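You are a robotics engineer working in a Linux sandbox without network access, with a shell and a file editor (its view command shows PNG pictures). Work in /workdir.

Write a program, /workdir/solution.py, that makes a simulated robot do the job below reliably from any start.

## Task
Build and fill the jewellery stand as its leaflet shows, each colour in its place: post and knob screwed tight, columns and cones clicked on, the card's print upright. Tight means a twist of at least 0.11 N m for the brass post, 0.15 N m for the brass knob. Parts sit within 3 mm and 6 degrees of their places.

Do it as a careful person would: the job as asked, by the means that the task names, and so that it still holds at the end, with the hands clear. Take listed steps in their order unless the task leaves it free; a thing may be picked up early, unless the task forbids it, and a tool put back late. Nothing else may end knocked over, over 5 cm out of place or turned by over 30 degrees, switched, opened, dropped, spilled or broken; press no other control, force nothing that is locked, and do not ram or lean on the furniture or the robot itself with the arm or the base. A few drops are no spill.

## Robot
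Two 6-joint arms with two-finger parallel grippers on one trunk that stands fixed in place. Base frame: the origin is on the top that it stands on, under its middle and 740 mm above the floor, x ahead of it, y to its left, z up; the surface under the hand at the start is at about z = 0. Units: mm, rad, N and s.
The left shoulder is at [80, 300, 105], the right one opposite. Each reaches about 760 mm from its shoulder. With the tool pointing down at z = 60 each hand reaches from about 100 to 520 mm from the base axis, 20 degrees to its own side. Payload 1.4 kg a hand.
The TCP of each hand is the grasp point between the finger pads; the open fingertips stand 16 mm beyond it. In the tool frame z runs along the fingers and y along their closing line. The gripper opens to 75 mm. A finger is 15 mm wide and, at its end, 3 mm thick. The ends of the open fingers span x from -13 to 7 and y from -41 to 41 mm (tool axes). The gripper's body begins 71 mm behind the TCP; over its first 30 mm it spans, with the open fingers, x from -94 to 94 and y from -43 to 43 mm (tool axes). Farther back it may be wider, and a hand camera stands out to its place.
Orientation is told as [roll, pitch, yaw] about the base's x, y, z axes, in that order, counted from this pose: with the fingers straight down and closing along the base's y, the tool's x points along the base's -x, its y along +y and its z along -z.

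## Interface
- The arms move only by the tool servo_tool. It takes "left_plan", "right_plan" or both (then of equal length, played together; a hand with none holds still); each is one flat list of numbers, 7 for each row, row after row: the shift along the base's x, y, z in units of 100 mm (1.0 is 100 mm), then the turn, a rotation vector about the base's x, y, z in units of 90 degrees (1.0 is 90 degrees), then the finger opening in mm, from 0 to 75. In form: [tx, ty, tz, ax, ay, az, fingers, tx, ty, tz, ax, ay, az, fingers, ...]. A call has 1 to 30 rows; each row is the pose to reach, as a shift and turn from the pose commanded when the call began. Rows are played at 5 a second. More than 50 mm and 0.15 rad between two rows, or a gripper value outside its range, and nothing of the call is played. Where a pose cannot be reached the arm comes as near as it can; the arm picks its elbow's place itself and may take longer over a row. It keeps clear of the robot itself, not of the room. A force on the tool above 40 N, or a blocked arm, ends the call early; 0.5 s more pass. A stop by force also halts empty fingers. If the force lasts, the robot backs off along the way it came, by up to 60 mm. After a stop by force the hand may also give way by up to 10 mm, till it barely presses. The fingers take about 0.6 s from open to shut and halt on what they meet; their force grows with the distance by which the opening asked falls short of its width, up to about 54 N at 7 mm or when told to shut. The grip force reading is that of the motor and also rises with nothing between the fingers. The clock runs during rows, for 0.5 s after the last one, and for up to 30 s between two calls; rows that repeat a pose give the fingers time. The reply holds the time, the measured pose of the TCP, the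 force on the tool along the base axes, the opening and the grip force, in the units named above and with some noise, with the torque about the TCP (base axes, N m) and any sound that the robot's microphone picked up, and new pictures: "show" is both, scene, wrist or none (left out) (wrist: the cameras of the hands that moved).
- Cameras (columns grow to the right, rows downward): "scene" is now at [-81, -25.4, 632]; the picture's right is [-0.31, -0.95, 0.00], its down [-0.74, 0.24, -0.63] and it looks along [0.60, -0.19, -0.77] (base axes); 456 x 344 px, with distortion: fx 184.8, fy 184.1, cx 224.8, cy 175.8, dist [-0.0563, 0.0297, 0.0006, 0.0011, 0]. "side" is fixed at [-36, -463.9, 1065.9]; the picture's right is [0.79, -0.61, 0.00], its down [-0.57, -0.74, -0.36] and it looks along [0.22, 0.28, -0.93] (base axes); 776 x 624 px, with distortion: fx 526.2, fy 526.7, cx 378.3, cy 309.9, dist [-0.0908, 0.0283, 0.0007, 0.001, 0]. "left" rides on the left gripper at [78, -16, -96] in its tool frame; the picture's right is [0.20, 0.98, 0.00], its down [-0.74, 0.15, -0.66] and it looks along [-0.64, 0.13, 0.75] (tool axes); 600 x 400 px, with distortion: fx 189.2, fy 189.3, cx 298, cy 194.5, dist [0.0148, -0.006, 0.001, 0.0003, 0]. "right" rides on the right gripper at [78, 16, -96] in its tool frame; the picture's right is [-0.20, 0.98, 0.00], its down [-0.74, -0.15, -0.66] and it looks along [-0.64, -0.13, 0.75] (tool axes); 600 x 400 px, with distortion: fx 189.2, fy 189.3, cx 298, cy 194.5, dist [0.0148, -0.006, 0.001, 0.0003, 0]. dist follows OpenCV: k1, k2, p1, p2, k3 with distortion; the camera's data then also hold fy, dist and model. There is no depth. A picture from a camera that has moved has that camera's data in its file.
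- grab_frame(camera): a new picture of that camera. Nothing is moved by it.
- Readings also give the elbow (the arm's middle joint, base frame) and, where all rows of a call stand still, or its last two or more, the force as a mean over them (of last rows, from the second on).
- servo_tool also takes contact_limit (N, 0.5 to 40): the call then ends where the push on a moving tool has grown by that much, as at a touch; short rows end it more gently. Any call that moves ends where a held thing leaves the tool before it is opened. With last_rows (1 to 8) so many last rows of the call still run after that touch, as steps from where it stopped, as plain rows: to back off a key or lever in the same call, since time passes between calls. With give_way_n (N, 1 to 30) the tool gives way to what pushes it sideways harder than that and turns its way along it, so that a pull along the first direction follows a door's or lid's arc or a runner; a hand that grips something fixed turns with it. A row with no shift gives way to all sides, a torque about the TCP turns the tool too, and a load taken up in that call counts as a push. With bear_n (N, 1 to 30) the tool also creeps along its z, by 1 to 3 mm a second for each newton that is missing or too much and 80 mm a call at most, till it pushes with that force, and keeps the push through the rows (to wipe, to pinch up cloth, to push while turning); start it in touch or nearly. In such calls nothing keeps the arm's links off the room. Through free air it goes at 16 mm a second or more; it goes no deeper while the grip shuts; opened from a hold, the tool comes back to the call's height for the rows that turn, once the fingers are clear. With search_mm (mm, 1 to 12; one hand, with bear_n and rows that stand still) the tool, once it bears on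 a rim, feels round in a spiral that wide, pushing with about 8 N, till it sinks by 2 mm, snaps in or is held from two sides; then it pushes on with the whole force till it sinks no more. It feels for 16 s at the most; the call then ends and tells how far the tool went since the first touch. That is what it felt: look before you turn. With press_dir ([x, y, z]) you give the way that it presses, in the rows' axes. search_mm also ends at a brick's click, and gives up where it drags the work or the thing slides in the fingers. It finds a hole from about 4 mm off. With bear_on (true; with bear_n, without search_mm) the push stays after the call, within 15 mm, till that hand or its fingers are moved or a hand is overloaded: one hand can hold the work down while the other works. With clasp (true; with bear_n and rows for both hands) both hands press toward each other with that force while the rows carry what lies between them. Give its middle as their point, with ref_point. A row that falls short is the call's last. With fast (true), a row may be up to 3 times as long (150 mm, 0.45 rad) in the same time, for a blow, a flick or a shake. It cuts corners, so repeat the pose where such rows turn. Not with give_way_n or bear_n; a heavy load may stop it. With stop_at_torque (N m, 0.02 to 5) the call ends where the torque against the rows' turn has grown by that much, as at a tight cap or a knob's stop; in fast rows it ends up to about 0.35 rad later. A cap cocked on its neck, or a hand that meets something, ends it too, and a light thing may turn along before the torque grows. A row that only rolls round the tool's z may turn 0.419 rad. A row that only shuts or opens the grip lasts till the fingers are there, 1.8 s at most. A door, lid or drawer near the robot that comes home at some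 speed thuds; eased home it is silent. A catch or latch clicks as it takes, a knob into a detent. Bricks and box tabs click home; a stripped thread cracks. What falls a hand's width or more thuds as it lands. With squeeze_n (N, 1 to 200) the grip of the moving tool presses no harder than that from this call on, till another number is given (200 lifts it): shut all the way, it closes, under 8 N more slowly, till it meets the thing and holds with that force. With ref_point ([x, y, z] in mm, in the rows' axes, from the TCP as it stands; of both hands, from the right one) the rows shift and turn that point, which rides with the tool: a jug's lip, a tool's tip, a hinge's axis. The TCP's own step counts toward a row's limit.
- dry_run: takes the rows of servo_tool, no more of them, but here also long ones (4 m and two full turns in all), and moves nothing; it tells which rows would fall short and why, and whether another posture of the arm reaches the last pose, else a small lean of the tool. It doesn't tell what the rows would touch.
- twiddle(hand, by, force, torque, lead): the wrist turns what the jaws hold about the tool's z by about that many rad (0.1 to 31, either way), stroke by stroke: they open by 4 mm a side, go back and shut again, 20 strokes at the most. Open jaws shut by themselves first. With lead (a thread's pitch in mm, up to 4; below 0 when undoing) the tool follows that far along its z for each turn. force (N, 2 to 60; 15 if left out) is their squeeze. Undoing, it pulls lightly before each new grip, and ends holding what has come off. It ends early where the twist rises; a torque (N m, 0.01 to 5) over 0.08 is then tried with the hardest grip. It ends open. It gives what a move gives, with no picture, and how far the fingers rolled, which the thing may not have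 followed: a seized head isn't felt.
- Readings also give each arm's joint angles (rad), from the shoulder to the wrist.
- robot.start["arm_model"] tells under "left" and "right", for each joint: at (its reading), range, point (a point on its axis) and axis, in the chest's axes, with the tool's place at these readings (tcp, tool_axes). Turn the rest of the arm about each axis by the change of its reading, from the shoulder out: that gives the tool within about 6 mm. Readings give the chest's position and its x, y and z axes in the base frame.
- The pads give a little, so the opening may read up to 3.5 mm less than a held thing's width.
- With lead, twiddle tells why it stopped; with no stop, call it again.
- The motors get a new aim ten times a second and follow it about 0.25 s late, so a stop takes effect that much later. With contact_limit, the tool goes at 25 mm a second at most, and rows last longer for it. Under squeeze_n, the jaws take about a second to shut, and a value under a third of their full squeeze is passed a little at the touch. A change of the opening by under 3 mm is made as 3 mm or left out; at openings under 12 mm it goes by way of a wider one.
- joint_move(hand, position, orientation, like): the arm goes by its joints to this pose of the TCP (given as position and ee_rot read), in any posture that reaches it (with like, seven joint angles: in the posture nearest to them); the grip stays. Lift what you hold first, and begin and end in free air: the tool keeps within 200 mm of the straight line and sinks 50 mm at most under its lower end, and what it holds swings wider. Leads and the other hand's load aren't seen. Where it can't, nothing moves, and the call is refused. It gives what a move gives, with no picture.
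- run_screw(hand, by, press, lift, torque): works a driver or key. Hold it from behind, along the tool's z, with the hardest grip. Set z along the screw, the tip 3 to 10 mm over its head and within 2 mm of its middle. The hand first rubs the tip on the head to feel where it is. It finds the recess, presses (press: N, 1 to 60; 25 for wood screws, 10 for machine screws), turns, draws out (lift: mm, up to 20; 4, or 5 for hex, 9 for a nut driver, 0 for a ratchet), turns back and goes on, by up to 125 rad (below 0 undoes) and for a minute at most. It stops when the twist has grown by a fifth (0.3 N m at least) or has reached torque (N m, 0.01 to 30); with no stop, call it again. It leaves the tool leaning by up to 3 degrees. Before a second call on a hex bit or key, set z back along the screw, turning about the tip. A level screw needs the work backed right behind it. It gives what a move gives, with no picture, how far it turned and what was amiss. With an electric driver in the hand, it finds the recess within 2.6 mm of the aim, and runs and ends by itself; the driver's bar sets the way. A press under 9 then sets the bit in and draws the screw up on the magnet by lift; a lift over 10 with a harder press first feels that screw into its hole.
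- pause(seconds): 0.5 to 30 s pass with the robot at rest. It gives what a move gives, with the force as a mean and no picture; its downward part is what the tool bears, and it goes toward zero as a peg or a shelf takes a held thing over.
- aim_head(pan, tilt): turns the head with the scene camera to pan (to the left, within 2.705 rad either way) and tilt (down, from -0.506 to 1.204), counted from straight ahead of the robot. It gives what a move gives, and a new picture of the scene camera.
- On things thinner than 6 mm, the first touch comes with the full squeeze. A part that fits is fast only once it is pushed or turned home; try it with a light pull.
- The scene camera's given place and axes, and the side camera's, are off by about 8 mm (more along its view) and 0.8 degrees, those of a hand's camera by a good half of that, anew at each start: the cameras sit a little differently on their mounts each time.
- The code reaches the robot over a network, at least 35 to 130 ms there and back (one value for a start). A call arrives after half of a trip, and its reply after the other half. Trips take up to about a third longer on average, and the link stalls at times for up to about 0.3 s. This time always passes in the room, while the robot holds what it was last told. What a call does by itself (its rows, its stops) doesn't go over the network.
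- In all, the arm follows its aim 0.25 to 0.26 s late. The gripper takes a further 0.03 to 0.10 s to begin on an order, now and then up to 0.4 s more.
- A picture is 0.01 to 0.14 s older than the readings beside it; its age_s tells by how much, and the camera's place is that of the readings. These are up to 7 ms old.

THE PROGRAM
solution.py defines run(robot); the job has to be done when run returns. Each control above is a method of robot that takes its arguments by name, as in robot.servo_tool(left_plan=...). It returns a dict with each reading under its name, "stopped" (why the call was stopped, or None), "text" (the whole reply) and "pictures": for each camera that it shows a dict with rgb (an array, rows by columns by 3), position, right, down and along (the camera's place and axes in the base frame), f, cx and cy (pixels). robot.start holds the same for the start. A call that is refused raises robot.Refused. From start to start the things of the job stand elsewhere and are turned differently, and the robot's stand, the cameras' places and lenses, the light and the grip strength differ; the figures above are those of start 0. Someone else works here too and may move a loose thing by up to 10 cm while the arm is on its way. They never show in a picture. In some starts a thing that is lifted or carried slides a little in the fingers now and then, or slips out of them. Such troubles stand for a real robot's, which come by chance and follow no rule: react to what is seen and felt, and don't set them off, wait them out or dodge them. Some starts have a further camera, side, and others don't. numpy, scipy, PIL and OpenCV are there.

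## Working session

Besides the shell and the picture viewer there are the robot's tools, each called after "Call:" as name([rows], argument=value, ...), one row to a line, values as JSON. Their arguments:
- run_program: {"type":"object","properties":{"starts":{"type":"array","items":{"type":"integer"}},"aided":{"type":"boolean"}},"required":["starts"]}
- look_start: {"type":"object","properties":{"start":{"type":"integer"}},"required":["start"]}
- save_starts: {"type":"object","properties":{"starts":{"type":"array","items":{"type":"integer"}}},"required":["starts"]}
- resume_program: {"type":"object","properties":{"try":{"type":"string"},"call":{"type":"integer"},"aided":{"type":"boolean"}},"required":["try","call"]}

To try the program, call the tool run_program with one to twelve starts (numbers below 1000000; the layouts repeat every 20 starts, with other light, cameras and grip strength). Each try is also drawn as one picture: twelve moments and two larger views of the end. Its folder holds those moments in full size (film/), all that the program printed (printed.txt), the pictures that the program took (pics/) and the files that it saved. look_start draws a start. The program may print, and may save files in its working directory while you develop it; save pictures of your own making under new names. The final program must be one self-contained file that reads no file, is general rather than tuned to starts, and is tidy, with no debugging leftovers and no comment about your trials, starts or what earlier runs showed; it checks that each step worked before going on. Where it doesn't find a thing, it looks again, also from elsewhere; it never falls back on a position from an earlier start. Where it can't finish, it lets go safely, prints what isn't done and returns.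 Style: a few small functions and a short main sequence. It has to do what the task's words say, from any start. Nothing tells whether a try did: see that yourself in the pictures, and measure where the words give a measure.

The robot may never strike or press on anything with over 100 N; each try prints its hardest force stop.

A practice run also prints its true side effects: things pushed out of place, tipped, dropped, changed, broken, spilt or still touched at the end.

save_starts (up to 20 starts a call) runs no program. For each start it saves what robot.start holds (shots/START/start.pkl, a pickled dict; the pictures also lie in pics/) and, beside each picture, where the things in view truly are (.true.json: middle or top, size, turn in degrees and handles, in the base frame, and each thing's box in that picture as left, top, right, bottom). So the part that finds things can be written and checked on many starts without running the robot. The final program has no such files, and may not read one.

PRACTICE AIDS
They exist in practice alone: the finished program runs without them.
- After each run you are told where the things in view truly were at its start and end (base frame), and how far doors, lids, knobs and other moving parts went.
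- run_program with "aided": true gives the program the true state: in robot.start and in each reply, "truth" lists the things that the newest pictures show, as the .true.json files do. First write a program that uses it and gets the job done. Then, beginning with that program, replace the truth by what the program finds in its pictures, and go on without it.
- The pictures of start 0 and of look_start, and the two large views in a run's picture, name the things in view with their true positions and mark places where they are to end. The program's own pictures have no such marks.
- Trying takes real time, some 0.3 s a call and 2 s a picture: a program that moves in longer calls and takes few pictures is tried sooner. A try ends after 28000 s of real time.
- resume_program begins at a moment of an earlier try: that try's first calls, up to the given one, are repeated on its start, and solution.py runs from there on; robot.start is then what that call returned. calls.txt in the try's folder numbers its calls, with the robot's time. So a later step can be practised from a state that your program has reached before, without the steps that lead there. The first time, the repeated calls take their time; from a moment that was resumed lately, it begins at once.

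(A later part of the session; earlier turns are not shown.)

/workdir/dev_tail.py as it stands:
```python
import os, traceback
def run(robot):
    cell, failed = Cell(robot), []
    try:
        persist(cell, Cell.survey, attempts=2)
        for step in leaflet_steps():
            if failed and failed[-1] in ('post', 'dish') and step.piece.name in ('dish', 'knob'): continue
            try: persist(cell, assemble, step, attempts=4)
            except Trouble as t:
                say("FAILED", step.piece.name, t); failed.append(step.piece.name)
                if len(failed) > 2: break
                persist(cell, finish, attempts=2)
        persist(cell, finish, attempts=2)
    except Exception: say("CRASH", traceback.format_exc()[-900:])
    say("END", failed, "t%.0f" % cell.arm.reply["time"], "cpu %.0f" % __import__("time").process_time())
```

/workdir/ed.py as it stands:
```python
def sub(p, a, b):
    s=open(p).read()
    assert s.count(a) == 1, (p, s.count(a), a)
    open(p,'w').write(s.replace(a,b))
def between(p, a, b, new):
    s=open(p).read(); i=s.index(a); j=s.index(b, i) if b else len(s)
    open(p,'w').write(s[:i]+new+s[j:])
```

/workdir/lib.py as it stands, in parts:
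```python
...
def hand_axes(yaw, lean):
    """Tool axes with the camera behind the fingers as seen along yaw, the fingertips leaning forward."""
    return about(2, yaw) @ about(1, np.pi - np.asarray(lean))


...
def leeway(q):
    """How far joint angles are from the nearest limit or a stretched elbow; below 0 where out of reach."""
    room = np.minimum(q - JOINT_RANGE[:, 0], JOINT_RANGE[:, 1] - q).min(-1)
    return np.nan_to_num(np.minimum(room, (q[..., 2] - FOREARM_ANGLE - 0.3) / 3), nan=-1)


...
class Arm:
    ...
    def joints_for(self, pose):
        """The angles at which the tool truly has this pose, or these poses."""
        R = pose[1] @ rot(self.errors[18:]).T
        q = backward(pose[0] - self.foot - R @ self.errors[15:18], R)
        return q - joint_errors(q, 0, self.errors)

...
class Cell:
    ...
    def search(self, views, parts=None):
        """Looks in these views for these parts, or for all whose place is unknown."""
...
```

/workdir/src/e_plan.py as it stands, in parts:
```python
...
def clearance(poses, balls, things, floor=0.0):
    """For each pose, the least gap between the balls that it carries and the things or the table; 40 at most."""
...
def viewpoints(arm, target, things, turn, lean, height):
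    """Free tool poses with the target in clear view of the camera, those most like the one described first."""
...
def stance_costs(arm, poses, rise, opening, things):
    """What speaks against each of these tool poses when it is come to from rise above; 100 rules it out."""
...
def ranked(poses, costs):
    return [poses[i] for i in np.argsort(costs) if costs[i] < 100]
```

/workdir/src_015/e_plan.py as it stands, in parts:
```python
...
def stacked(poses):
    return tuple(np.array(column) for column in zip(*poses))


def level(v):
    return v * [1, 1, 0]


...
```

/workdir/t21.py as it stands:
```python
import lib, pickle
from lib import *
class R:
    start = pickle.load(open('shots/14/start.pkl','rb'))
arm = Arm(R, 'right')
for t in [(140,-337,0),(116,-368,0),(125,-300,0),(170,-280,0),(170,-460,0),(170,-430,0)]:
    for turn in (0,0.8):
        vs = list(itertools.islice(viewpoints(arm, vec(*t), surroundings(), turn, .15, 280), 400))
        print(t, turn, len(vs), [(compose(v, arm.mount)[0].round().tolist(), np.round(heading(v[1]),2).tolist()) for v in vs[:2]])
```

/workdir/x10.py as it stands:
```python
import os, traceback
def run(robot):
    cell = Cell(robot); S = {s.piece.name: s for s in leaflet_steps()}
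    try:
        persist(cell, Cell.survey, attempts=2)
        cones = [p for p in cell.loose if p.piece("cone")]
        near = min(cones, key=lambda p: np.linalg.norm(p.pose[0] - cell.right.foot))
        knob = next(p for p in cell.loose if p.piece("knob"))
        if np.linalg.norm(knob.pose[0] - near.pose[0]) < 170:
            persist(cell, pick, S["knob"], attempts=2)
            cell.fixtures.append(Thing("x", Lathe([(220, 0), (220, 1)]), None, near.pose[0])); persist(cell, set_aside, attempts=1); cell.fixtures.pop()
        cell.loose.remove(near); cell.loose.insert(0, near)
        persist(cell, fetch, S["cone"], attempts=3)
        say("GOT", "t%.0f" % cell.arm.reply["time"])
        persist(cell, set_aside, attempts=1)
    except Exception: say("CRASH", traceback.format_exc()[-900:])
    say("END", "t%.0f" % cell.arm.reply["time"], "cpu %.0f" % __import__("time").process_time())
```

```bash
cd /workdir; cat > e6.py <<'EOF'
from ed import between
between('src/e_plan.py', 'def viewpoints(', 'def stance_costs(', '''def viewpoints(arm, target, things, turn, lean, height):
    """Free tool poses with the target in view of the camera, those most like the one described first.

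    Those that look at it across the arm's own shoulder come late.
    """
    changes = np.array(list(itertools.product(np.arange(-4, 5) * 0.3, np.arange(-4, 5) * 0.13, np.arange(-3, 4) * 25)))
    yaws, leans, heights = (changes + [turn + np.arctan2(*(target - arm.foot)[1::-1]), lean, height]).T
    back = (heights - target[2]) * np.tan(np.minimum(leans, 0.9) + 0.33)
    R, eyes = hand_axes(yaws, leans), np.c_[target[0] - back * np.cos(yaws), target[1] - back * np.sin(yaws), heights]
    passing = target + (eyes - target) * np.minimum(150 / heights, 1)[:, None]
    costs = ((changes / [0.6, 0.2, 50]) ** 2).sum(1) + np.maximum(75 - np.linalg.norm(level(passing - arm.foot), axis=1), 0) / 2
    costs[leeway(arm.joints_for((eyes - R @ arm.mount[0], R))) < 0.06] = 100
    balls = np.vstack([arm.balls(), arm.held.balls]) if arm.held else arm.balls()
    poses = ranked(list(zip(eyes - R @ arm.mount[0], R)), costs)
    return (pose for pose in poses if clearance(stacked([pose]), balls, things)[0] > 25)


''')
EOF
python3 e6.py; sed -n 42,66p src/e_plan.py; ./build.sh x10.py; python3 t21.py
```

```text
        if lack < best[1] - 2:
            best = corners[1:], lack
        if lack < 2:
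            break
    return best


def viewpoints(arm, target, things, turn, lean, height):
    """Free tool poses with the target in view of the camera, those most like the one described first.

    Those that look at it across the arm's own shoulder come late.
    """
    changes = np.array(list(itertools.product(np.arange(-4, 5) * 0.3, np.arange(-4, 5) * 0.13, np.arange(-3, 4) * 25)))
    yaws, leans, heights = (changes + [turn + np.arctan2(*(target - arm.foot)[1::-1]), lean, height]).T
    back = (heights - target[2]) * np.tan(np.minimum(leans, 0.9) + 0.33)
    R, eyes = hand_axes(yaws, leans), np.c_[target[0] - back * np.cos(yaws), target[1] - back * np.sin(yaws), heights]
    passing = target + (eyes - target) * np.minimum(150 / heights, 1)[:, None]
    costs = ((changes / [0.6, 0.2, 50]) ** 2).sum(1) + np.maximum(75 - np.linalg.norm(level(passing - arm.foot), axis=1), 0) / 2
    costs[leeway(arm.joints_for((eyes - R @ arm.mount[0], R))) < 0.06] = 100
    balls = np.vstack([arm.balls(), arm.held.balls]) if arm.held else arm.balls()
    poses = ranked(list(zip(eyes - R @ arm.mount[0], R)), costs)
    return (pose for pose in poses if clearance(stacked([pose]), balls, things)[0] > 25)


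def stance_costs(arm, poses, rise, opening, things):
(140, -337, 0) 0 41 [([121.0, -328.0, 230.0], [-0.43, -0.24]), ([119.0, -334.0, 230.0], [-0.13, -0.24])]
(140, -337, 0) 0.8 34 [([104.0, -365.0, 205.0], [0.67, -0.11]), ([121.0, -344.0, 230.0], [0.37, -0.24])]
(116, -368, 0) 0 41 [([103.0, -352.0, 230.0], [-0.88, -0.24]), ([99.0, -357.0, 230.0], [-0.58, -0.24])]
(116, -368, 0) 0.8 34 [([71.0, -378.0, 205.0], [0.22, -0.11]), ([95.0, -366.0, 230.0], [-0.08, -0.24])]
(125, -300, 0) 0 21 [([133.0, -300.0, 205.0], [-0.0, -0.37]), ([133.0, -298.0, 205.0], [0.3, -0.37])]
(125, -300, 0) 0.8 16 [([132.0, -296.0, 205.0], [0.5, -0.37]), ([131.0, -294.0, 205.0], [0.8, -0.37])]
(170, -280, 0) 0 67 [([119.0, -289.0, 230.0], [0.18, -0.11]), ([124.0, -304.0, 230.0], [0.48, -0.11])]
(170, -280, 0) 0.8 68 [([123.0, -350.0, 230.0], [0.98, 0.02]), ([146.0, -360.0, 230.0], [1.28, 0.02])]
(170, -460, 0) 0 115 [([95.0, -351.0, 255.0], [-0.97, 0.15]), ([66.0, -378.0, 255.0], [-0.67, 0.15])]
(170, -460, 0) 0.8 118 [([52.0, -400.0, 255.0], [-0.47, 0.15]), ([78.0, -444.0, 255.0], [-0.17, 0.02])]
(170, -430, 0) 0 99 [([92.0, -380.0, 255.0], [-0.57, 0.02]), ([93.0, -339.0, 230.0], [-0.87, 0.15])]
(170, -430, 0) 0.8 107 [([83.0, -396.0, 255.0], [-0.37, 0.02]), ([51.0, -422.0, 230.0], [-0.07, 0.15])]
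```

```bash
cd /workdir; cat src/z_main.py dev_tail.py > x7.py; ./build.sh x7.py; rm -rf src_024; cp -r src src_024
```

```text
(no output)
```

Call:
run_program(starts=[22,30,13,20,21,23,26,27,29,32], aided=true)

```text
start 22: the program ran to its end; ended at 1680 s after 1052 calls; force stops 0; side effects: none; picture: runs/024_start22/film.png
truly, at the start (base frame, mm): marble base middle [328.0, -236.0, 19.0], turned -73.0 degrees; red bangle middle [496.0, 6.0, 8.0], turned 174.0 degrees; yellow bangle middle [207.0, 5.0, 8.0], turned -163.0 degrees; green bangle middle [359.0, 114.0, 8.0], turned -180.0 degrees; blue bangle middle [212.0, 112.0, 8.0], turned 175.0 degrees; white bangle middle [463.0, 116.0, 8.0], turned -159.0 degrees; purple bangle middle [318.0, 5.0, 8.0], turned -166.0 degrees; gold ring middle [297.0, 196.0, 5.0], turned -169.0 degrees; pink ring middle [390.0, 234.0, 5.0], turned -171.0 degrees; teal ring middle [210.0, 230.0, 5.0], turned 180.0 degrees; trinket dish middle [349.0, -510.0, 8.0], turned -162.0 degrees; price card middle [182.0, -661.0, 31.0], turned -53.0 degrees; bangle column middle [438.0, -447.0, 41.0], turned -86.0 degrees; bangle column middle [446.0, -546.0, 41.0], turned -116.0 degrees; ring cone middle [218.0, -448.0, 22.0], turned -101.0 degrees; ring cone middle [305.0, -435.0, 22.0], turned -90.0 degrees
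truly, at the end (base frame, mm): marble base middle [328.0, -236.0, 19.0], turned -73.0 degrees; red bangle middle [332.0, -130.0, 26.0], turned 84.0 degrees; yellow bangle middle [332.0, -130.0, 42.0], turned -148.0 degrees; green bangle middle [332.0, -131.0, 58.0], turned 120.0 degrees; blue bangle middle [390.0, -321.0, 26.0], turned 87.0 degrees; white bangle middle [390.0, -321.0, 42.0], turned 53.0 degrees; purple bangle middle [391.0, -321.0, 58.0], turned 120.0 degrees; gold ring middle [249.0, -145.0, 35.0], turned 115.0 degrees; pink ring middle [264.0, -198.0, 35.0], turned 70.0 degrees; teal ring middle [281.0, -253.0, 35.0], turned -75.0 degrees; trinket dish middle [366.0, -225.0, 116.0], turned -117.0 degrees; price card middle [303.0, -343.0, 41.0], turned -73.0 degrees; bangle column middle [391.0, -322.0, 59.0], turned -101.0 degrees; bangle column middle [332.0, -130.0, 59.0], turned -11.0 degrees; ring cone middle [248.0, -146.0, 40.0], turned 34.0 degrees; ring cone middle [264.0, -198.0, 40.0], turned 0.0 degrees

start 30: the program ran to its end; ended at 1659 s after 1385 calls; force stops 0; side effects: none; picture: runs/024_start30/film.png
truly, at the start (base frame, mm): marble base middle [296.0, -236.0, 19.0], turned -86.0 degrees; red bangle middle [450.0, -35.0, 8.0], turned -176.0 degrees; yellow bangle middle [129.0, -128.0, 8.0], turned -171.0 degrees; green bangle middle [339.0, 106.0, 8.0], turned -171.0 degrees; blue bangle middle [180.0, 87.0, 8.0], turned 157.0 degrees; white bangle middle [505.0, 83.0, 8.0], turned 178.0 degrees; purple bangle middle [287.0, -26.0, 8.0], turned -173.0 degrees; gold ring middle [388.0, 232.0, 5.0], turned 176.0 degrees; pink ring middle [422.0, 92.0, 5.0], turned 157.0 degrees; teal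 ring middle [182.0, 193.0, 5.0], turned -169.0 degrees; trinket dish middle [215.0, -522.0, 8.0], turned -175.0 degrees; price card middle [208.0, -640.0, 31.0], turned -80.0 degrees; bangle column middle [439.0, -426.0, 41.0], turned -88.0 degrees; bangle column middle [491.0, -517.0, 41.0], turned -80.0 degrees; ring cone middle [116.0, -368.0, 22.0], turned -126.0 degrees; ring cone middle [291.0, -456.0, 22.0], turned -81.0 degrees
truly, at the end (base frame, mm): marble base middle [296.0, -236.0, 19.0], turned -86.0 degrees; red bangle middle [324.0, -136.0, 26.0], turned -102.0 degrees; yellow bangle middle [326.0, -134.0, 42.0], turned -156.0 degrees; green bangle middle [323.0, -135.0, 58.0], turned 147.0 degrees; blue bangle middle [338.0, -334.0, 26.0], turned 51.0 degrees; white bangle middle [338.0, -335.0, 42.0], turned 28.0 degrees; purple bangle middle [338.0, -334.0, 58.0], turned 97.0 degrees; gold ring middle [240.0, -131.0, 35.0], turned 109.0 degrees; pink ring middle [243.0, -184.0, 35.0], turned 66.0 degrees; teal ring middle [245.0, -241.0, 35.0], turned 147.0 degrees; trinket dish middle [336.0, -234.0, 116.0], turned -100.0 degrees; price card middle [247.0, -334.0, 41.0], turned -86.0 degrees; bangle column middle [324.0, -134.0, 59.0], turned -13.0 degrees; bangle column middle [337.0, -334.0, 59.0], turned 24.0 degrees; ring cone middle [246.0, -240.0, 40.0], turned -126.0 degrees; ring cone middle [242.0, -185.0, 40.0], turned 38.0 degrees

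start 13: the program ran to its end; ended at 1511 s after 1005 calls; force stops 0; side effects: none; picture: runs/024_start13/film.png
truly, at the start (base frame, mm): marble base middle [259.0, -238.0, 19.0], turned -81.0 degrees; red bangle middle [449.0, -44.0, 8.0], turned -172.0 degrees; yellow bangle middle [239.0, -9.0, 8.0], turned -171.0 degrees; green bangle middle [347.0, 117.0, 8.0], turned -171.0 degrees; blue bangle middle [133.0, 70.0, 8.0], turned 174.0 degrees; white bangle middle [483.0, 70.0, 8.0], turned 169.0 degrees; purple bangle middle [355.0, -3.0, 8.0], turned 178.0 degrees; gold ring middle [216.0, 126.0, 5.0], turned 169.0 degrees; pink ring middle [419.0, 155.0, 5.0], turned 154.0 degrees; teal ring middle [296.0, 234.0, 5.0], turned -168.0 degrees; trinket dish middle [288.0, -507.0, 8.0], turned -179.0 degrees; price card middle [321.0, -648.0, 31.0], turned -76.0 degrees; bangle column middle [441.0, -365.0, 41.0], turned -110.0 degrees; bangle column middle [463.0, -468.0, 41.0], turned -93.0 degrees; ring cone middle [179.0, -460.0, 22.0], turned -105.0 degrees; ring cone middle [311.0, -433.0, 22.0], turned -100.0 degrees
truly, at the end (base frame, mm): marble base middle [259.0, -238.0, 19.0], turned -81.0 degrees; red bangle middle [278.0, -131.0, 26.0], turned -112.0 degrees; yellow bangle middle [278.0, -134.0, 42.0], turned -171.0 degrees; green bangle middle [278.0, -134.0, 58.0], turned 129.0 degrees; blue bangle middle [309.0, -332.0, 26.0], turned 70.0 degrees; white bangle middle [309.0, -331.0, 42.0], turned 20.0 degrees; purple bangle middle [309.0, -330.0, 58.0], turned 104.0 degrees; gold ring middle [194.0, -137.0, 35.0], turned 124.0 degrees; pink ring middle [202.0, -191.0, 35.0], turned 109.0 degrees; teal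 ring middle [210.0, -246.0, 35.0], turned 131.0 degrees; trinket dish middle [298.0, -232.0, 116.0], turned -119.0 degrees; price card middle [219.0, -339.0, 41.0], turned -82.0 degrees; bangle column middle [279.0, -133.0, 59.0], turned -36.0 degrees; bangle column middle [309.0, -331.0, 59.0], turned -93.0 degrees; ring cone middle [193.0, -136.0, 40.0], turned 26.0 degrees; ring cone middle [210.0, -245.0, 40.0], turned 17.0 degrees

start 20: the program ran to its end; ended at 1506 s after 947 calls; force stops 0; side effects: none; picture: runs/024_start20/film.png
truly, at the start (base frame, mm): marble base middle [284.0, -228.0, 19.0], turned -83.0 degrees; red bangle middle [440.0, -31.0, 8.0], turned -179.0 degrees; yellow bangle middle [246.0, -14.0, 8.0], turned 174.0 degrees; green bangle middle [348.0, 115.0, 8.0], turned -167.0 degrees; blue bangle middle [155.0, 117.0, 8.0], turned 171.0 degrees; white bangle middle [536.0, 25.0, 8.0], turned 177.0 degrees; purple bangle middle [351.0, 21.0, 8.0], turned 177.0 degrees; gold ring middle [272.0, 124.0, 5.0], turned 162.0 degrees; pink ring middle [446.0, 106.0, 5.0], turned 150.0 degrees; teal ring middle [152.0, 208.0, 5.0], turned -168.0 degrees; trinket dish middle [305.0, -525.0, 8.0], turned -170.0 degrees; price card middle [164.0, -647.0, 31.0], turned -117.0 degrees; bangle column middle [446.0, -439.0, 41.0], turned -54.0 degrees; bangle column middle [391.0, -604.0, 41.0], turned -88.0 degrees; ring cone middle [155.0, -427.0, 22.0], turned -103.0 degrees; ring cone middle [311.0, -429.0, 22.0], turned -114.0 degrees
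truly, at the end (base frame, mm): marble base middle [284.0, -228.0, 19.0], turned -83.0 degrees; red bangle middle [307.0, -122.0, 26.0], turned -150.0 degrees; yellow bangle middle [305.0, -125.0, 42.0], turned 174.0 degrees; green bangle middle [306.0, -125.0, 58.0], turned 133.0 degrees; blue bangle middle [332.0, -321.0, 26.0], turned 67.0 degrees; white bangle middle [330.0, -322.0, 42.0], turned 26.0 degrees; purple bangle middle [331.0, -322.0, 58.0], turned 88.0 degrees; gold ring middle [220.0, -126.0, 35.0], turned 117.0 degrees; pink ring middle [229.0, -179.0, 35.0], turned 61.0 degrees; teal ring middle [237.0, -234.0, 35.0], turned 118.0 degrees; trinket dish middle [323.0, -223.0, 116.0], turned -110.0 degrees; price card middle [242.0, -328.0, 41.0], turned -83.0 degrees; bangle column middle [306.0, -124.0, 59.0], turned 21.0 degrees; bangle column middle [332.0, -322.0, 59.0], turned 47.0 degrees; ring cone middle [235.0, -234.0, 40.0], turned 61.0 degrees; ring cone middle [228.0, -179.0, 40.0], turned 6.0 degrees

start 21: the program ran to its end; ended at 1568 s after 1015 calls; force stops 0; side effects: none; picture: runs/024_start21/film.png
truly, at the start (base frame, mm): marble base middle [306.0, -234.0, 19.0], turned -99.0 degrees; red bangle middle [435.0, 6.0, 8.0], turned 177.0 degrees; yellow bangle middle [249.0, 8.0, 8.0], turned -176.0 degrees; green bangle middle [351.0, 113.0, 8.0], turned -170.0 degrees; blue bangle middle [251.0, 119.0, 8.0], turned 172.0 degrees; white bangle middle [454.0, 155.0, 8.0], turned -179.0 degrees; purple bangle middle [345.0, 7.0, 8.0], turned -179.0 degrees; gold ring middle [270.0, 233.0, 5.0], turned 166.0 degrees; pink ring middle [491.0, 81.0, 5.0], turned -177.0 degrees; teal ring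 middle [127.0, 72.0, 5.0], turned -167.0 degrees; trinket dish middle [352.0, -512.0, 8.0], turned -158.0 degrees; price card middle [364.0, -662.0, 31.0], turned -85.0 degrees; bangle column middle [447.0, -445.0, 41.0], turned -105.0 degrees; bangle column middle [473.0, -536.0, 41.0], turned -85.0 degrees; ring cone middle [166.0, -424.0, 22.0], turned -104.0 degrees; ring cone middle [297.0, -431.0, 22.0], turned -101.0 degrees
truly, at the end (base frame, mm): marble base middle [306.0, -234.0, 19.0], turned -100.0 degrees; red bangle middle [358.0, -140.0, 26.0], turned -140.0 degrees; yellow bangle middle [358.0, -141.0, 42.0], turned 169.0 degrees; green bangle middle [355.0, -143.0, 58.0], turned 114.0 degrees; blue bangle middle [326.0, -337.0, 26.0], turned 22.0 degrees; white bangle middle [323.0, -338.0, 42.0], turned 1.0 degrees; purple bangle middle [323.0, -338.0, 58.0], turned 76.0 degrees; gold ring middle [273.0, -116.0, 35.0], turned 60.0 degrees; pink ring middle [268.0, -172.0, 35.0], turned 121.0 degrees; teal ring middle [258.0, -226.0, 35.0], turned -169.0 degrees; trinket dish middle [345.0, -241.0, 116.0], turned -113.0 degrees; price card middle [236.0, -319.0, 41.0], turned 81.0 degrees; bangle column middle [357.0, -141.0, 59.0], turned -60.0 degrees; bangle column middle [324.0, -338.0, 59.0], turned 20.0 degrees; ring cone middle [275.0, -117.0, 40.0], turned 30.0 degrees; ring cone middle [266.0, -172.0, 40.0], turned 19.0 degrees

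start 23: the program ran to its end; ended at 1690 s after 1010 calls; force stops 0; side effects: none; picture: runs/024_start23/film.png
truly, at the start (base frame, mm): marble base middle [329.0, -227.0, 19.0], turned -88.0 degrees; red bangle middle [444.0, 10.0, 8.0], turned 178.0 degrees; yellow bangle middle [166.0, -68.0, 8.0], turned 145.0 degrees; green bangle middle [356.0, 108.0, 8.0], turned -172.0 degrees; blue bangle middle [130.0, 104.0, 8.0], turned 153.0 degrees; white bangle middle [561.0, 68.0, 8.0], turned -172.0 degrees; purple bangle middle [325.0, 5.0, 8.0], turned 150.0 degrees; gold ring middle [315.0, 181.0, 5.0], turned -161.0 degrees; pink ring middle [353.0, 226.0, 5.0], turned -177.0 degrees; teal ring middle [232.0, 75.0, 5.0], turned 175.0 degrees; trinket dish middle [363.0, -514.0, 8.0], turned -180.0 degrees; price card middle [342.0, -629.0, 31.0], turned -107.0 degrees; bangle column middle [456.0, -467.0, 41.0], turned -92.0 degrees; bangle column middle [534.0, -518.0, 41.0], turned -55.0 degrees; ring cone middle [202.0, -375.0, 22.0], turned -76.0 degrees; ring cone middle [321.0, -412.0, 22.0], turned -93.0 degrees
truly, at the end (base frame, mm): marble base middle [329.0, -228.0, 19.0], turned -88.0 degrees; red bangle middle [359.0, -126.0, 26.0], turned 104.0 degrees; yellow bangle middle [359.0, -127.0, 42.0], turned 146.0 degrees; green bangle middle [360.0, -127.0, 58.0], turned 129.0 degrees; blue bangle middle [368.0, -327.0, 26.0], turned 33.0 degrees; white bangle middle [368.0, -325.0, 42.0], turned 82.0 degrees; purple bangle middle [369.0, -326.0, 58.0], turned 60.0 degrees; gold ring middle [277.0, -118.0, 35.0], turned 139.0 degrees; pink ring middle [277.0, -175.0, 35.0], turned 77.0 degrees; teal ring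 middle [281.0, -228.0, 35.0], turned -155.0 degrees; trinket dish middle [369.0, -226.0, 116.0], turned -121.0 degrees; price card middle [278.0, -324.0, 41.0], turned -88.0 degrees; bangle column middle [361.0, -126.0, 59.0], turned -16.0 degrees; bangle column middle [367.0, -326.0, 59.0], turned -79.0 degrees; ring cone middle [276.0, -119.0, 40.0], turned 44.0 degrees; ring cone middle [277.0, -174.0, 40.0], turned 42.0 degrees

start 26: the program ran to its end; ended at 1562 s after 961 calls; force stops 0; side effects: none; picture: runs/024_start26/film.png
truly, at the start (base frame, mm): marble base middle [297.0, -234.0, 19.0], turned -82.0 degrees; red bangle middle [439.0, -10.0, 8.0], turned 176.0 degrees; yellow bangle middle [117.0, -110.0, 8.0], turned -178.0 degrees; green bangle middle [225.0, -13.0, 8.0], turned -180.0 degrees; blue bangle middle [236.0, 102.0, 8.0], turned 175.0 degrees; white bangle middle [418.0, 102.0, 8.0], turned -148.0 degrees; purple bangle middle [319.0, -13.0, 8.0], turned 174.0 degrees; gold ring middle [322.0, 137.0, 5.0], turned -171.0 degrees; pink ring middle [447.0, 222.0, 5.0], turned 172.0 degrees; teal ring middle [149.0, 172.0, 5.0], turned 165.0 degrees; trinket dish middle [402.0, -510.0, 8.0], turned -173.0 degrees; bangle column middle [453.0, -336.0, 41.0], turned -68.0 degrees; bangle column middle [506.0, -543.0, 41.0], turned -108.0 degrees; ring cone middle [265.0, -482.0, 22.0], turned -110.0 degrees; ring cone middle [318.0, -435.0, 22.0], turned -64.0 degrees; ring cone middle [461.0, -424.0, 22.0], turned -105.0 degrees
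truly, at the end (base frame, mm): marble base middle [298.0, -234.0, 19.0], turned -82.0 degrees; red bangle middle [318.0, -131.0, 26.0], turned -170.0 degrees; yellow bangle middle [321.0, -129.0, 42.0], turned 167.0 degrees; green bangle middle [319.0, -132.0, 58.0], turned -179.0 degrees; blue bangle middle [347.0, -327.0, 26.0], turned 70.0 degrees; white bangle middle [346.0, -328.0, 42.0], turned 91.0 degrees; purple bangle middle [347.0, -329.0, 58.0], turned 84.0 degrees; gold ring middle [234.0, -133.0, 35.0], turned 145.0 degrees; pink ring middle [243.0, -186.0, 35.0], turned 126.0 degrees; teal ring middle [249.0, -240.0, 35.0], turned 119.0 degrees; trinket dish middle [337.0, -229.0, 116.0], turned -143.0 degrees; price card middle [256.0, -336.0, 41.0], turned -82.0 degrees; bangle column middle [346.0, -329.0, 59.0], turned -97.0 degrees; bangle column middle [319.0, -130.0, 59.0], turned -139.0 degrees; ring cone middle [234.0, -132.0, 40.0], turned 10.0 degrees; ring cone middle [241.0, -186.0, 40.0], turned 56.0 degrees

start 27: the program ran to its end; ended at 1599 s after 1001 calls; force stops 0; side effects: none; picture: runs/024_start27/film.png
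truly, at the start (base frame, mm): marble base middle [317.0, -242.0, 19.0], turned -92.0 degrees; red bangle middle [446.0, -14.0, 8.0], turned 178.0 degrees; yellow bangle middle [118.0, -36.0, 8.0], turned 175.0 degrees; green bangle middle [352.0, 95.0, 8.0], turned 177.0 degrees; blue bangle middle [179.0, 84.0, 8.0], turned -169.0 degrees; white bangle middle [448.0, 121.0, 8.0], turned 171.0 degrees; purple bangle middle [311.0, -27.0, 8.0], turned 174.0 degrees; gold ring middle [298.0, 172.0, 5.0], turned 174.0 degrees; pink ring middle [397.0, 232.0, 5.0], turned 152.0 degrees; teal ring middle [140.0, 184.0, 5.0], turned -149.0 degrees; trinket dish middle [346.0, -504.0, 8.0], turned -178.0 degrees; price card middle [355.0, -627.0, 31.0], turned -117.0 degrees; bangle column middle [445.0, -444.0, 41.0], turned -77.0 degrees; bangle column middle [572.0, -454.0, 41.0], turned -101.0 degrees; ring cone middle [221.0, -446.0, 22.0], turned -53.0 degrees; ring cone middle [195.0, -349.0, 22.0], turned -98.0 degrees
truly, at the end (base frame, mm): marble base middle [317.0, -242.0, 19.0], turned -92.0 degrees; red bangle middle [355.0, -145.0, 26.0], turned -136.0 degrees; yellow bangle middle [355.0, -143.0, 42.0], turned 145.0 degrees; green bangle middle [356.0, -144.0, 58.0], turned 102.0 degrees; blue bangle middle [349.0, -343.0, 26.0], turned 86.0 degrees; white bangle middle [347.0, -342.0, 42.0], turned -9.0 degrees; purple bangle middle [350.0, -343.0, 58.0], turned 84.0 degrees; gold ring middle [272.0, -129.0, 35.0], turned 116.0 degrees; pink ring middle [269.0, -185.0, 35.0], turned 48.0 degrees; teal ring middle [268.0, -240.0, 35.0], turned 164.0 degrees; trinket dish middle [358.0, -244.0, 116.0], turned -133.0 degrees; price card middle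 [259.0, -333.0, 41.0], turned -92.0 degrees; bangle column middle [357.0, -143.0, 59.0], turned -17.0 degrees; bangle column middle [348.0, -343.0, 59.0], turned -146.0 degrees; ring cone middle [270.0, -185.0, 40.0], turned 81.0 degrees; ring cone middle [272.0, -130.0, 40.0], turned -68.0 degrees

start 29: the program ran to its end; ended at 1729 s after 1386 calls; force stops 0; side effects: none; picture: runs/024_start29/film.png
truly, at the start (base frame, mm): marble base middle [299.0, -235.0, 19.0], turned -82.0 degrees; red bangle middle [445.0, -1.0, 8.0], turned -171.0 degrees; yellow bangle middle [230.0, 4.0, 8.0], turned -174.0 degrees; green bangle middle [351.0, 97.0, 8.0], turned 177.0 degrees; blue bangle middle [254.0, 124.0, 8.0], turned -174.0 degrees; white bangle middle [543.0, 86.0, 8.0], turned -167.0 degrees; purple bangle middle [346.0, -11.0, 8.0], turned 173.0 degrees; gold ring middle [425.0, 196.0, 5.0], turned 176.0 degrees; pink ring middle [331.0, 224.0, 5.0], turned 160.0 degrees; teal ring middle [129.0, 104.0, 5.0], turned 160.0 degrees; trinket dish middle [247.0, -544.0, 8.0], turned 159.0 degrees; price card middle [289.0, -665.0, 31.0], turned -121.0 degrees; bangle column middle [440.0, -453.0, 41.0], turned -103.0 degrees; bangle column middle [498.0, -527.0, 41.0], turned -94.0 degrees; ring cone middle [124.0, -391.0, 22.0], turned -101.0 degrees; ring cone middle [256.0, -450.0, 22.0], turned -76.0 degrees
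truly, at the end (base frame, mm): marble base middle [299.0, -235.0, 19.0], turned -82.0 degrees; red bangle middle [320.0, -131.0, 26.0], turned 129.0 degrees; yellow bangle middle [318.0, -131.0, 42.0], turned -175.0 degrees; green bangle middle [319.0, -132.0, 58.0], turned 117.0 degrees; blue bangle middle [348.0, -328.0, 26.0], turned 51.0 degrees; white bangle middle [349.0, -329.0, 42.0], turned 43.0 degrees; purple bangle middle [349.0, -329.0, 58.0], turned 83.0 degrees; gold ring middle [233.0, -135.0, 35.0], turned 100.0 degrees; pink ring middle [243.0, -188.0, 35.0], turned 100.0 degrees; teal ring middle [252.0, -243.0, 35.0], turned 175.0 degrees; trinket dish middle [339.0, -229.0, 116.0], turned -126.0 degrees; price card middle [257.0, -337.0, 41.0], turned -82.0 degrees; bangle column middle [319.0, -131.0, 59.0], turned 2.0 degrees; bangle column middle [348.0, -329.0, 59.0], turned 11.0 degrees; ring cone middle [234.0, -134.0, 40.0], turned 2.0 degrees; ring cone middle [250.0, -242.0, 40.0], turned 57.0 degrees

start 32: the program ran to its end; ended at 1557 s after 995 calls; force stops 0; side effects: none; picture: runs/024_start32/film.png
truly, at the start (base frame, mm): marble base middle [295.0, -244.0, 19.0], turned -98.0 degrees; red bangle middle [520.0, 0.0, 8.0], turned 163.0 degrees; yellow bangle middle [204.0, -6.0, 8.0], turned -161.0 degrees; green bangle middle [351.0, 109.0, 8.0], turned -169.0 degrees; blue bangle middle [141.0, 106.0, 8.0], turned 146.0 degrees; white bangle middle [460.0, 124.0, 8.0], turned 176.0 degrees; purple bangle middle [367.0, -17.0, 8.0], turned -167.0 degrees; gold ring middle [232.0, 141.0, 5.0], turned 148.0 degrees; pink ring middle [305.0, 182.0, 5.0], turned -168.0 degrees; teal ring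 middle [252.0, 188.0, 5.0], turned -171.0 degrees; trinket dish middle [385.0, -560.0, 8.0], turned -171.0 degrees; price card middle [209.0, -637.0, 31.0], turned -130.0 degrees; bangle column middle [444.0, -465.0, 41.0], turned -88.0 degrees; bangle column middle [488.0, -550.0, 41.0], turned -87.0 degrees; ring cone middle [223.0, -442.0, 22.0], turned -68.0 degrees; ring cone middle [289.0, -437.0, 22.0], turned -80.0 degrees
truly, at the end (base frame, mm): marble base middle [295.0, -244.0, 19.0], turned -98.0 degrees; red bangle middle [346.0, -152.0, 26.0], turned 133.0 degrees; yellow bangle middle [345.0, -150.0, 42.0], turned -176.0 degrees; green bangle middle [343.0, -150.0, 58.0], turned 116.0 degrees; blue bangle middle [316.0, -347.0, 26.0], turned 26.0 degrees; white bangle middle [315.0, -347.0, 42.0], turned -4.0 degrees; purple bangle middle [315.0, -347.0, 58.0], turned 87.0 degrees; gold ring middle [261.0, -126.0, 35.0], turned 119.0 degrees; pink ring middle [254.0, -181.0, 35.0], turned 147.0 degrees; teal ring middle [247.0, -238.0, 35.0], turned 144.0 degrees; trinket dish middle [334.0, -250.0, 116.0], turned -96.0 degrees; price card middle [227.0, -330.0, 41.0], turned -99.0 degrees; bangle column middle [315.0, -348.0, 59.0], turned -87.0 degrees; bangle column middle [344.0, -150.0, 59.0], turned -12.0 degrees; ring cone middle [246.0, -237.0, 40.0], turned 52.0 degrees; ring cone middle [262.0, -128.0, 40.0], turned 9.0 degrees
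```

```bash
cd /workdir; grep "TROUBLE\|FAILED\|CRASH\|DROPPED\|SLID\|END" runs/024_start*/dbg.txt | cut -c1-230; cat an2.py | head -40; python3 an2.py 024 | tail -70
```

```text
runs/024_start13/dbg.txt:END [] t1511 cpu 86
runs/024_start20/dbg.txt:END [] t1506 cpu 80
runs/024_start21/dbg.txt:TROUBLE Trouble('the red bangle is not where it was') t710
runs/024_start21/dbg.txt:TROUBLE Trouble('the green bangle is not on its place') t1110
runs/024_start21/dbg.txt:END [] t1568 cpu 91
runs/024_start22/dbg.txt:TROUBLE Trouble('the arm fell short') t805
runs/024_start22/dbg.txt:TROUBLE Trouble('the white bangle is not where it was') t1021
runs/024_start22/dbg.txt:END [] t1680 cpu 86
runs/024_start23/dbg.txt:TROUBLE Trouble('the column is not where it was') t702
runs/024_start23/dbg.txt:  held [71] [125] [ -0.7  -0.2  -1.  -17.3   2.8  18.2] SLID [176] [ 14.3   0.4  12.1 -16.  -33.9  15.7] w 48.2
runs/024_start23/dbg.txt:TROUBLE Trouble('the blue bangle is not where it was') t940
runs/024_start23/dbg.txt:TROUBLE Trouble('the white bangle is not where it was') t1069
runs/024_start23/dbg.txt:END [] t1690 cpu 88
runs/024_start26/dbg.txt:END [] t1562 cpu 83
runs/024_start27/dbg.txt:TROUBLE Trouble('the blue bangle is not on its place') t856
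runs/024_start27/dbg.txt:END [] t1599 cpu 87
runs/024_start29/dbg.txt:TROUBLE Trouble('the yellow bangle is not on its place') t990
runs/024_start29/dbg.txt:END [] t1729 cpu 92
runs/024_start30/dbg.txt:  held [77] [145] [-0.8  0.7  2.7 44.3  6.3 -9.3] SLID [103] [  2.   -0.3   1.5  20.3 -14.1  -3.4] w 70.3
runs/024_start30/dbg.txt:TROUBLE Trouble('the blue bangle is not on its place') t819
runs/024_start30/dbg.txt:TROUBLE Trouble('the green bangle is not where it was') t1033
runs/024_start30/dbg.txt:END [] t1659 cpu 88
runs/024_start32/dbg.txt:  held [0] [5] [0. 0. 0. 0. 0. 0.] SLID [92] [ 2.1  0.   1.7 -7.7 77.6  9.4] w 68.2
runs/024_start32/dbg.txt:TROUBLE Trouble('the yellow bangle is not on its place') t859
runs/024_start32/dbg.txt:TROUBLE Trouble('the cone is not where it was') t1158
runs/024_start32/dbg.txt:END [] t1557 cpu 88
import re,sys,glob,numpy as np
np.set_printoptions(precision=1,suppress=True,linewidth=200)
rows=[]
num=lambda s:[float(x) for x in re.findall(r'-?\d+\.?\d*',s)]
for f in sorted(glob.glob(f'runs/{sys.argv[1]}_start*/dbg.txt')):
    L=open(f).read().split('\n')
    for i,l in enumerate(L):
        if l.startswith('put '): name=l.split()[1]
        if l.startswith('  second'):
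            a=num(l); sec=np.array(a[:3]); felt,yaw=a[3:5]
            c=next(num(x)[:3] for x in L[i:] if x.startswith('  centred'))
            p=next((num(x) for x in L[i:] if x.startswith('  placed')),None)
            if not p: continue
            p=np.array(p[2:4]); R=np.array([[np.cos(yaw),np.sin(yaw)],[-np.sin(yaw),np.cos(yaw)]])
            by=-np.pi/2; Rb=np.array([[np.cos(by),np.sin(by)],[-np.sin(by),np.cos(by)]])
            cm=R@Rb@np.array(c[:2])
            rows.append((name,felt,*sec[:2],*(R@p),*cm))
A=np.array([r[1:] for r in rows])
for n in 'red blue yellow white green purple'.split():
    B=np.array([r[1:] for r in rows if r[0]==n]); 
    print(n,len(B),'mean',B.mean(0),'sd',B.std(0))
X=np.c_[np.ones(len(A)),A[:,0],A[:,5]]
c=np.linalg.lstsq(X,A[:,3],rcond=None)[0]; print('fwd',c,(A[:,3]-X@c).std())
X=np.c_[np.ones(len(A)),A[:,1],A[:,5]]
c=np.linalg.lstsq(X,A[:,3],rcond=None)[0]; print('fwd vs second',c,(A[:,3]-X@c).std())
X=np.c_[np.ones(len(A)),A[:,0],A[:,1],A[:,5]]
c=np.linalg.lstsq(X,A[:,3],rcond=None)[0]; print('fwd vs both',c,(A[:,3]-X@c).std())
X=np.c_[np.ones(len(A)),A[:,2],A[:,6]]
c=np.linalg.lstsq(X,A[:,4],rcond=None)[0]; print('lat',c,(A[:,4]-X@c).std(), A[:,4].std())
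red 10 mean [ 0.3  1.6  0.   0.8  0.2  0.2 -0. ] sd [1.4 1.  0.8 1.6 0.9 0.5 0.4]
blue 12 mean [0.2 0.4 0.3 1.  0.5 0.2 0. ] sd [1.1 0.7 0.7 0.7 1.  0.4 0.4]
yellow 12 mean [-0.6  2.6  0.3  0.2 -0.5  0.2 -0.2] sd [0.4 0.5 0.5 1.2 1.2 0.7 0.7]
white 10 mean [ 0.8  0.2  0.2 -0.1 -0.1 -0.1  0.1] sd [1.2 0.9 0.4 0.8 0.5 0.2 0.6]
green 11 mean [-0.4  1.1 -0.5 -0.7  0.2 -0.2  0. ] sd [0.7 0.6 0.5 0.7 0.5 0.5 0.3]
purple 10 mean [-0.6  1.1 -0.1  0.8  0.6 -0.   0.1] sd [0.6 0.9 0.4 0.6 0.6 0.4 0.5]
fwd [0.3 0.1 1.4] 0.925342757588228
fwd vs second [ 0.3 -0.1  1.4] 0.9348332093166335
fwd vs both [0.2 0.2 0.  1.4] 0.9250070523221315
lat [0.1 0.3 1.2] 0.6183090801041474 0.9264955820047754
```

View /workdir/runs/024_start30/film.png

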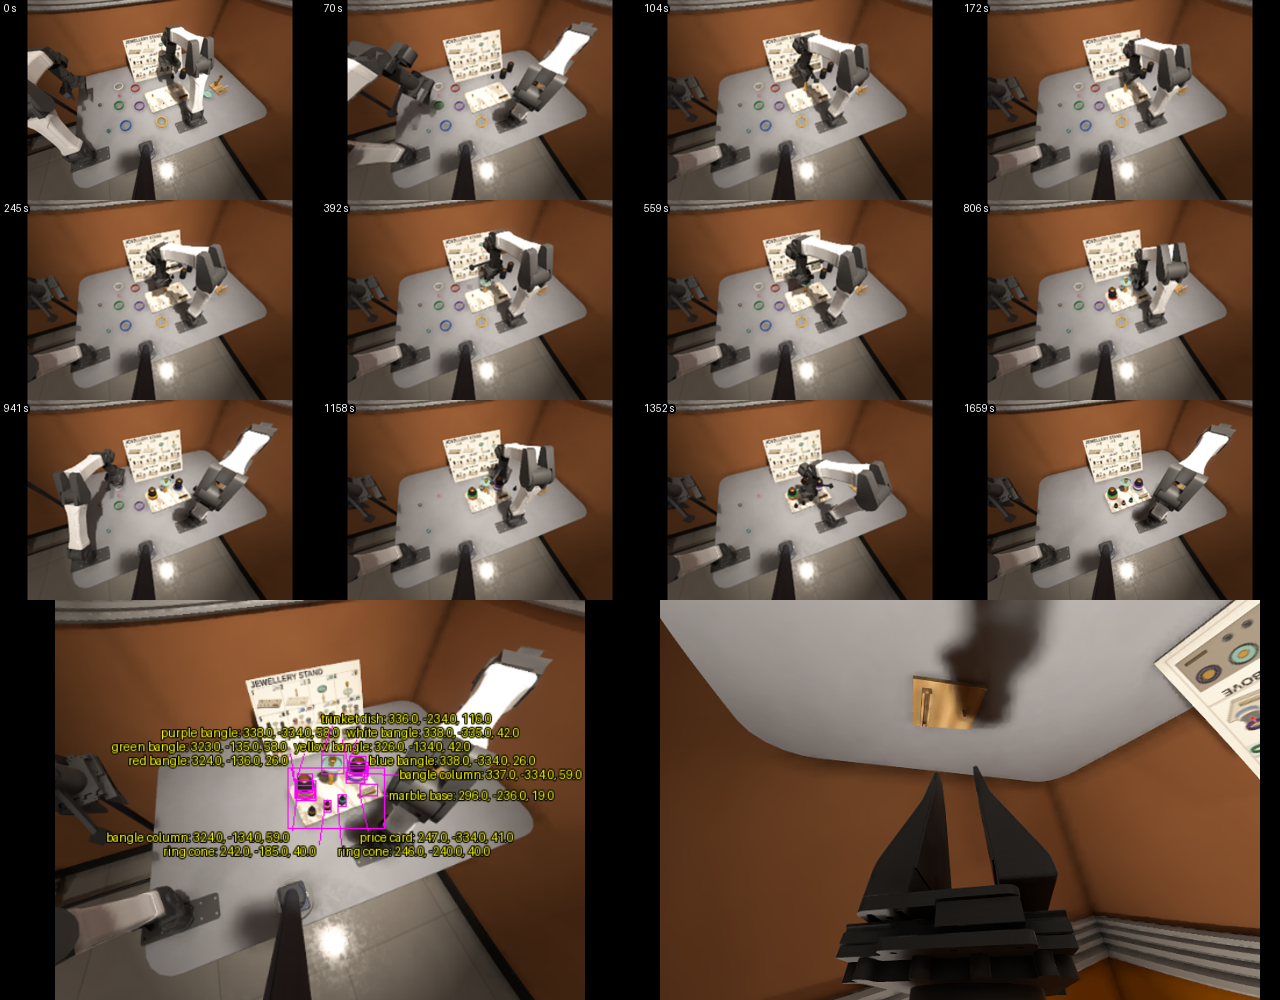

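```bash
cd /workdir; for s in 21 27 32 13; do echo "== $s"; grep "placed .*bangle\|TROUBLE" runs/024_start$s/dbg.txt | cut -c1-150; done; echo; for s in 22 30 13 20 21 23 26 27 29 32; do echo -n "$s: "; grep -c "snap" runs/024_start$s/dbg.txt; grep "  pull" runs/024_start$s/dbg.txt | cut -c1-120; done
```

```text
== 21
TROUBLE Trouble('the red bangle is not where it was') t710
  placed red bangle [192] [211] [ -1.6   1.2  -0.6  -8.4 -11.4   0.1]
  placed blue bangle [187] [221] [-1.   1.8 -0.2 -5.6  9.9  0.2]
  placed yellow bangle [180] [206] [ -0.1   1.4   0.    0.4 -16.3   0. ]
  placed white bangle [132] [149] [ 0.  -1.6  0.2 -8.6  9.5 -0.2]
  placed green bangle [148] [210] [ 1.9 -1.5 -0.4 -1.4 -3.   0. ]
  placed green bangle [166] [193] [ 1.8 -1.6 -0.3  2.4 -4.9  0. ]
  placed green bangle [132] [190] [ 1.8 -1.1 -0.   2.  15.1 -0. ]
TROUBLE Trouble('the green bangle is not on its place') t1110
  placed green bangle [78] [84] [ 3.6 -2.1 -0.2  1.6 -7.1  0. ]
  placed green bangle [163] [196] [ 1.8 -1.5 -0.1  5.7 -4.   0. ]
  placed green bangle [124] [192] [ 1.9 -1.2 -0.1 -1.1 14.1 -0.1]
  placed green bangle [151] [214] [ 1.4 -1.  -0.3 -2.3 -1.6  0. ]
  placed purple bangle [184] [216] [ 0.4 -0.5  0.  12.5 15.4 -0.3]
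== 27
  placed red bangle [193] [210] [  1.5  -1.   -0.9 -13.4  -7.7   0. ]
  placed blue bangle [189] [210] [ 1.9  1.4 -0.2  1.6  8.8 -0.1]
  placed blue bangle [124] [183] [ 1.4  2.1 -0.4  1.7 -8.3  0.1]
  placed blue bangle [168] [186] [ 2.2  1.7 -0.6 -4.9  2.8 -0. ]
TROUBLE Trouble('the blue bangle is not on its place') t856
  placed blue bangle [133] [167] [ 2.1  0.4 -0.2 -5.3 -6.7 -0.1]
  placed blue bangle [119] [181] [ 1.4  2.1 -0.4  2.9 -9.   0. ]
  placed blue bangle [173] [186] [ 2.3  1.8 -0.5 -2.2 -0.9 -0. ]
  placed blue bangle [200] [215] [ 0.1  1.  -0.4  0.8  9.8 -0. ]
  placed yellow bangle [173] [218] [  0.4  -1.6   0.1   3.8 -12.1   0.2]
  placed white bangle [124] [138] [-0.4 -0.8  0.3 -7.8  9.1 -0. ]
  placed green bangle [136] [215] [-0.1 -0.4 -0.3 -1.4 -5.4  0.2]
  placed purple bangle [176] [200] [ 0.2  2.1 -0.   5.4 11.7 -0. ]
== 32
  placed red bangle [115] [135] [ 2.8  2.8 -1.  -5.6  4.6 -0. ]
  placed red bangle [38] [41] [ 2.4  2.6 -0.1  1.3  0.5 -0. ]
  placed red bangle [112] [167] [ 1.   1.3 -0.1 -6.5 -7.6 -0.1]
  placed blue bangle [167] [215] [ 0.   0.4 -0.  -4.5 12.3  0.1]
  placed yellow bangle [119] [195] [-2.5  0.1  0.1  3.3 -6.  -0. ]
  placed yellow bangle [65] [160] [-3.9  0.4 -0.1 -0.1 -1.4 -0. ]
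  placed yellow bangle [88] [184] [-3.  -0.1  0.1 -3.5  2.1  0. ]
TROUBLE Trouble('the yellow bangle is not on its place') t859
  placed yellow bangle [63] [147] [-3.7  0.4 -0.  -3.4 -1.5  0. ]
  placed yellow bangle [97] [164] [-3.7  0.9  0.3  0.8 -0.6 -0. ]
  placed yellow bangle [109] [183] [-3.3  0.2  0.2  2.5  7.1  0.1]
  placed yellow bangle [145] [203] [-0.1  1.4 -0.2  2.8 -9.3 -0.1]
  placed white bangle [131] [151] [-0.3  0.1  0.3 -8.7 11.2 -0.2]
  placed green bangle [115] [208] [-0.2 -1.1 -0.2  1.  -8.7  0.1]
  placed purple bangle [170] [217] [-0.2  0.7 -0.3  8.  13.1 -0.1]
TROUBLE Trouble('the cone is not where it was') t1158
== 13
  placed red bangle [130] [185] [ -2.6   0.1  -0.4   1.5 -17.1   0.1]
  placed red bangle [60] [87] [-1.6  0.4  0.   0.3 -1.9 -0. ]
  placed blue bangle [168] [212] [ 2.   0.4 -0.7 -3.9  9.1 -0.2]
  placed yellow bangle [138] [196] [  0.7  -0.4  -0.3   2.3 -25.    0.2]
  placed white bangle [135] [146] [ 0.1  0.4  0.3 -3.  13.3 -0.2]
  placed green bangle [129] [201] [  0.2   0.1  -0.3  -4.8 -12.8   0.3]
  placed purple bangle [181] [215] [ 0.2  0.7 -0.6 -6.3  9.9 -0.2]

22: 5
30: 5
13: 5
20: 5
21: 5
23: 5
26: 5
27: 5
29: 5
32: 5
```

```bash
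cd /workdir; cat > an5.py <<'EOF'
import re,sys,glob
for f in sorted(glob.glob(f'runs/{sys.argv[1]}_start*/dbg.txt')):
    L=open(f).read().split('\n'); out=[]; cur=None; seq=[]; n=0
    for l in L:
        if l.startswith('tighten'): cur=l.split()[1]; n=0; seq=[]
        elif l.startswith('  stroke'): n+=1; seq=[]
        elif l.startswith('  twist'):
            m=re.search(r'twist (-?\d+).*M\[[^,]*, [^,]*, ([^\]]*)\]',l); seq.append(f'{m[2]}({m[1]})')
        elif cur and l.startswith(('pick','END','TROUBLE')):
            out.append(f'  {cur} {n} strokes: '+' '.join(seq[-9:])); cur=None
    print(f.split('/')[1]); print('\n'.join(out))
EOF
python3 an5.py 024; grep -h "crack\|thud" runs/024_start*/dbg.txt | cut -c1-200 | head
```

```text
024_start13
  post 8 strokes: 0.24(30) 0.2(28) 0.29(27) 0.56(2)
  knob 12 strokes: 0.25(33) 0.28(29) 0.28(27) 0.29(24) 0.35(21) 0.33(22) 0.36(20) 0.39(16) 0.43(10)
024_start20
  post 8 strokes: 0.24(33) 0.24(33) 0.32(26) 0.55(6)
  knob 12 strokes: 0.27(28) 0.28(25) 0.28(24) 0.35(23) 0.35(22) 0.33(20) 0.37(17) 0.4(16) 0.46(15)
024_start21
  post 8 strokes: 0.24(29) 0.51(9)
  knob 12 strokes: 0.29(27) 0.31(19) 0.3(22) 0.32(18) 0.35(18) 0.37(16) 0.38(16) 0.39(15) 0.43(12)
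024_start22
  post 8 strokes: 0.26(30) 0.28(31) 0.43(16)
  knob 12 strokes: 0.34(25) 0.34(27) 0.38(23) 0.38(20) 0.34(21) 0.41(15) 0.4(17) 0.4(14) 0.44(13)
024_start23
  post 8 strokes: 0.25(33) 0.26(34) 0.25(33) 0.39(19) 0.51(9)
  knob 12 strokes: 0.29(30) 0.28(29) 0.33(25) 0.31(22) 0.34(22) 0.41(17) 0.39(17) 0.41(16) 0.44(13)
024_start26
  post 8 strokes: 0.26(25) 0.24(25) 0.25(27) 0.28(27) 0.47(8)
  knob 12 strokes: 0.34(18) 0.39(16) 0.39(17) 0.37(16) 0.39(12) 0.41(10) 0.38(12) 0.39(11) 0.44(11)
024_start27
  post 8 strokes: 0.2(28) 0.28(29) 0.21(29) 0.29(26) 0.42(13)
  knob 12 strokes: 0.3(23) 0.36(20) 0.33(20) 0.35(20) 0.35(17) 0.38(15) 0.38(13) 0.4(14) 0.42(16)
024_start29
  post 8 strokes: 0.23(33) 0.25(30) 0.23(32) 0.5(13)
  knob 12 strokes: 0.31(23) 0.31(26) 0.3(22) 0.32(23) 0.38(21) 0.4(19) 0.4(16) 0.39(17) 0.44(16)
024_start30
  post 8 strokes: 0.24(27) 0.23(25) 0.35(22) 0.46(4)
  knob 12 strokes: 0.31(19) 0.24(16) 0.29(15) 0.32(14) 0.3(14) 0.36(13) 0.31(10) 0.35(13) 0.42(11)
024_start32
  post 8 strokes: 0.27(30) 0.25(31) 0.24(34) 0.42(17)
  knob 12 strokes: 0.29(31) 0.3(29) 0.31(29) 0.38(25) 0.36(23) 0.35(21) 0.4(19) 0.39(17) 0.44(16)
```

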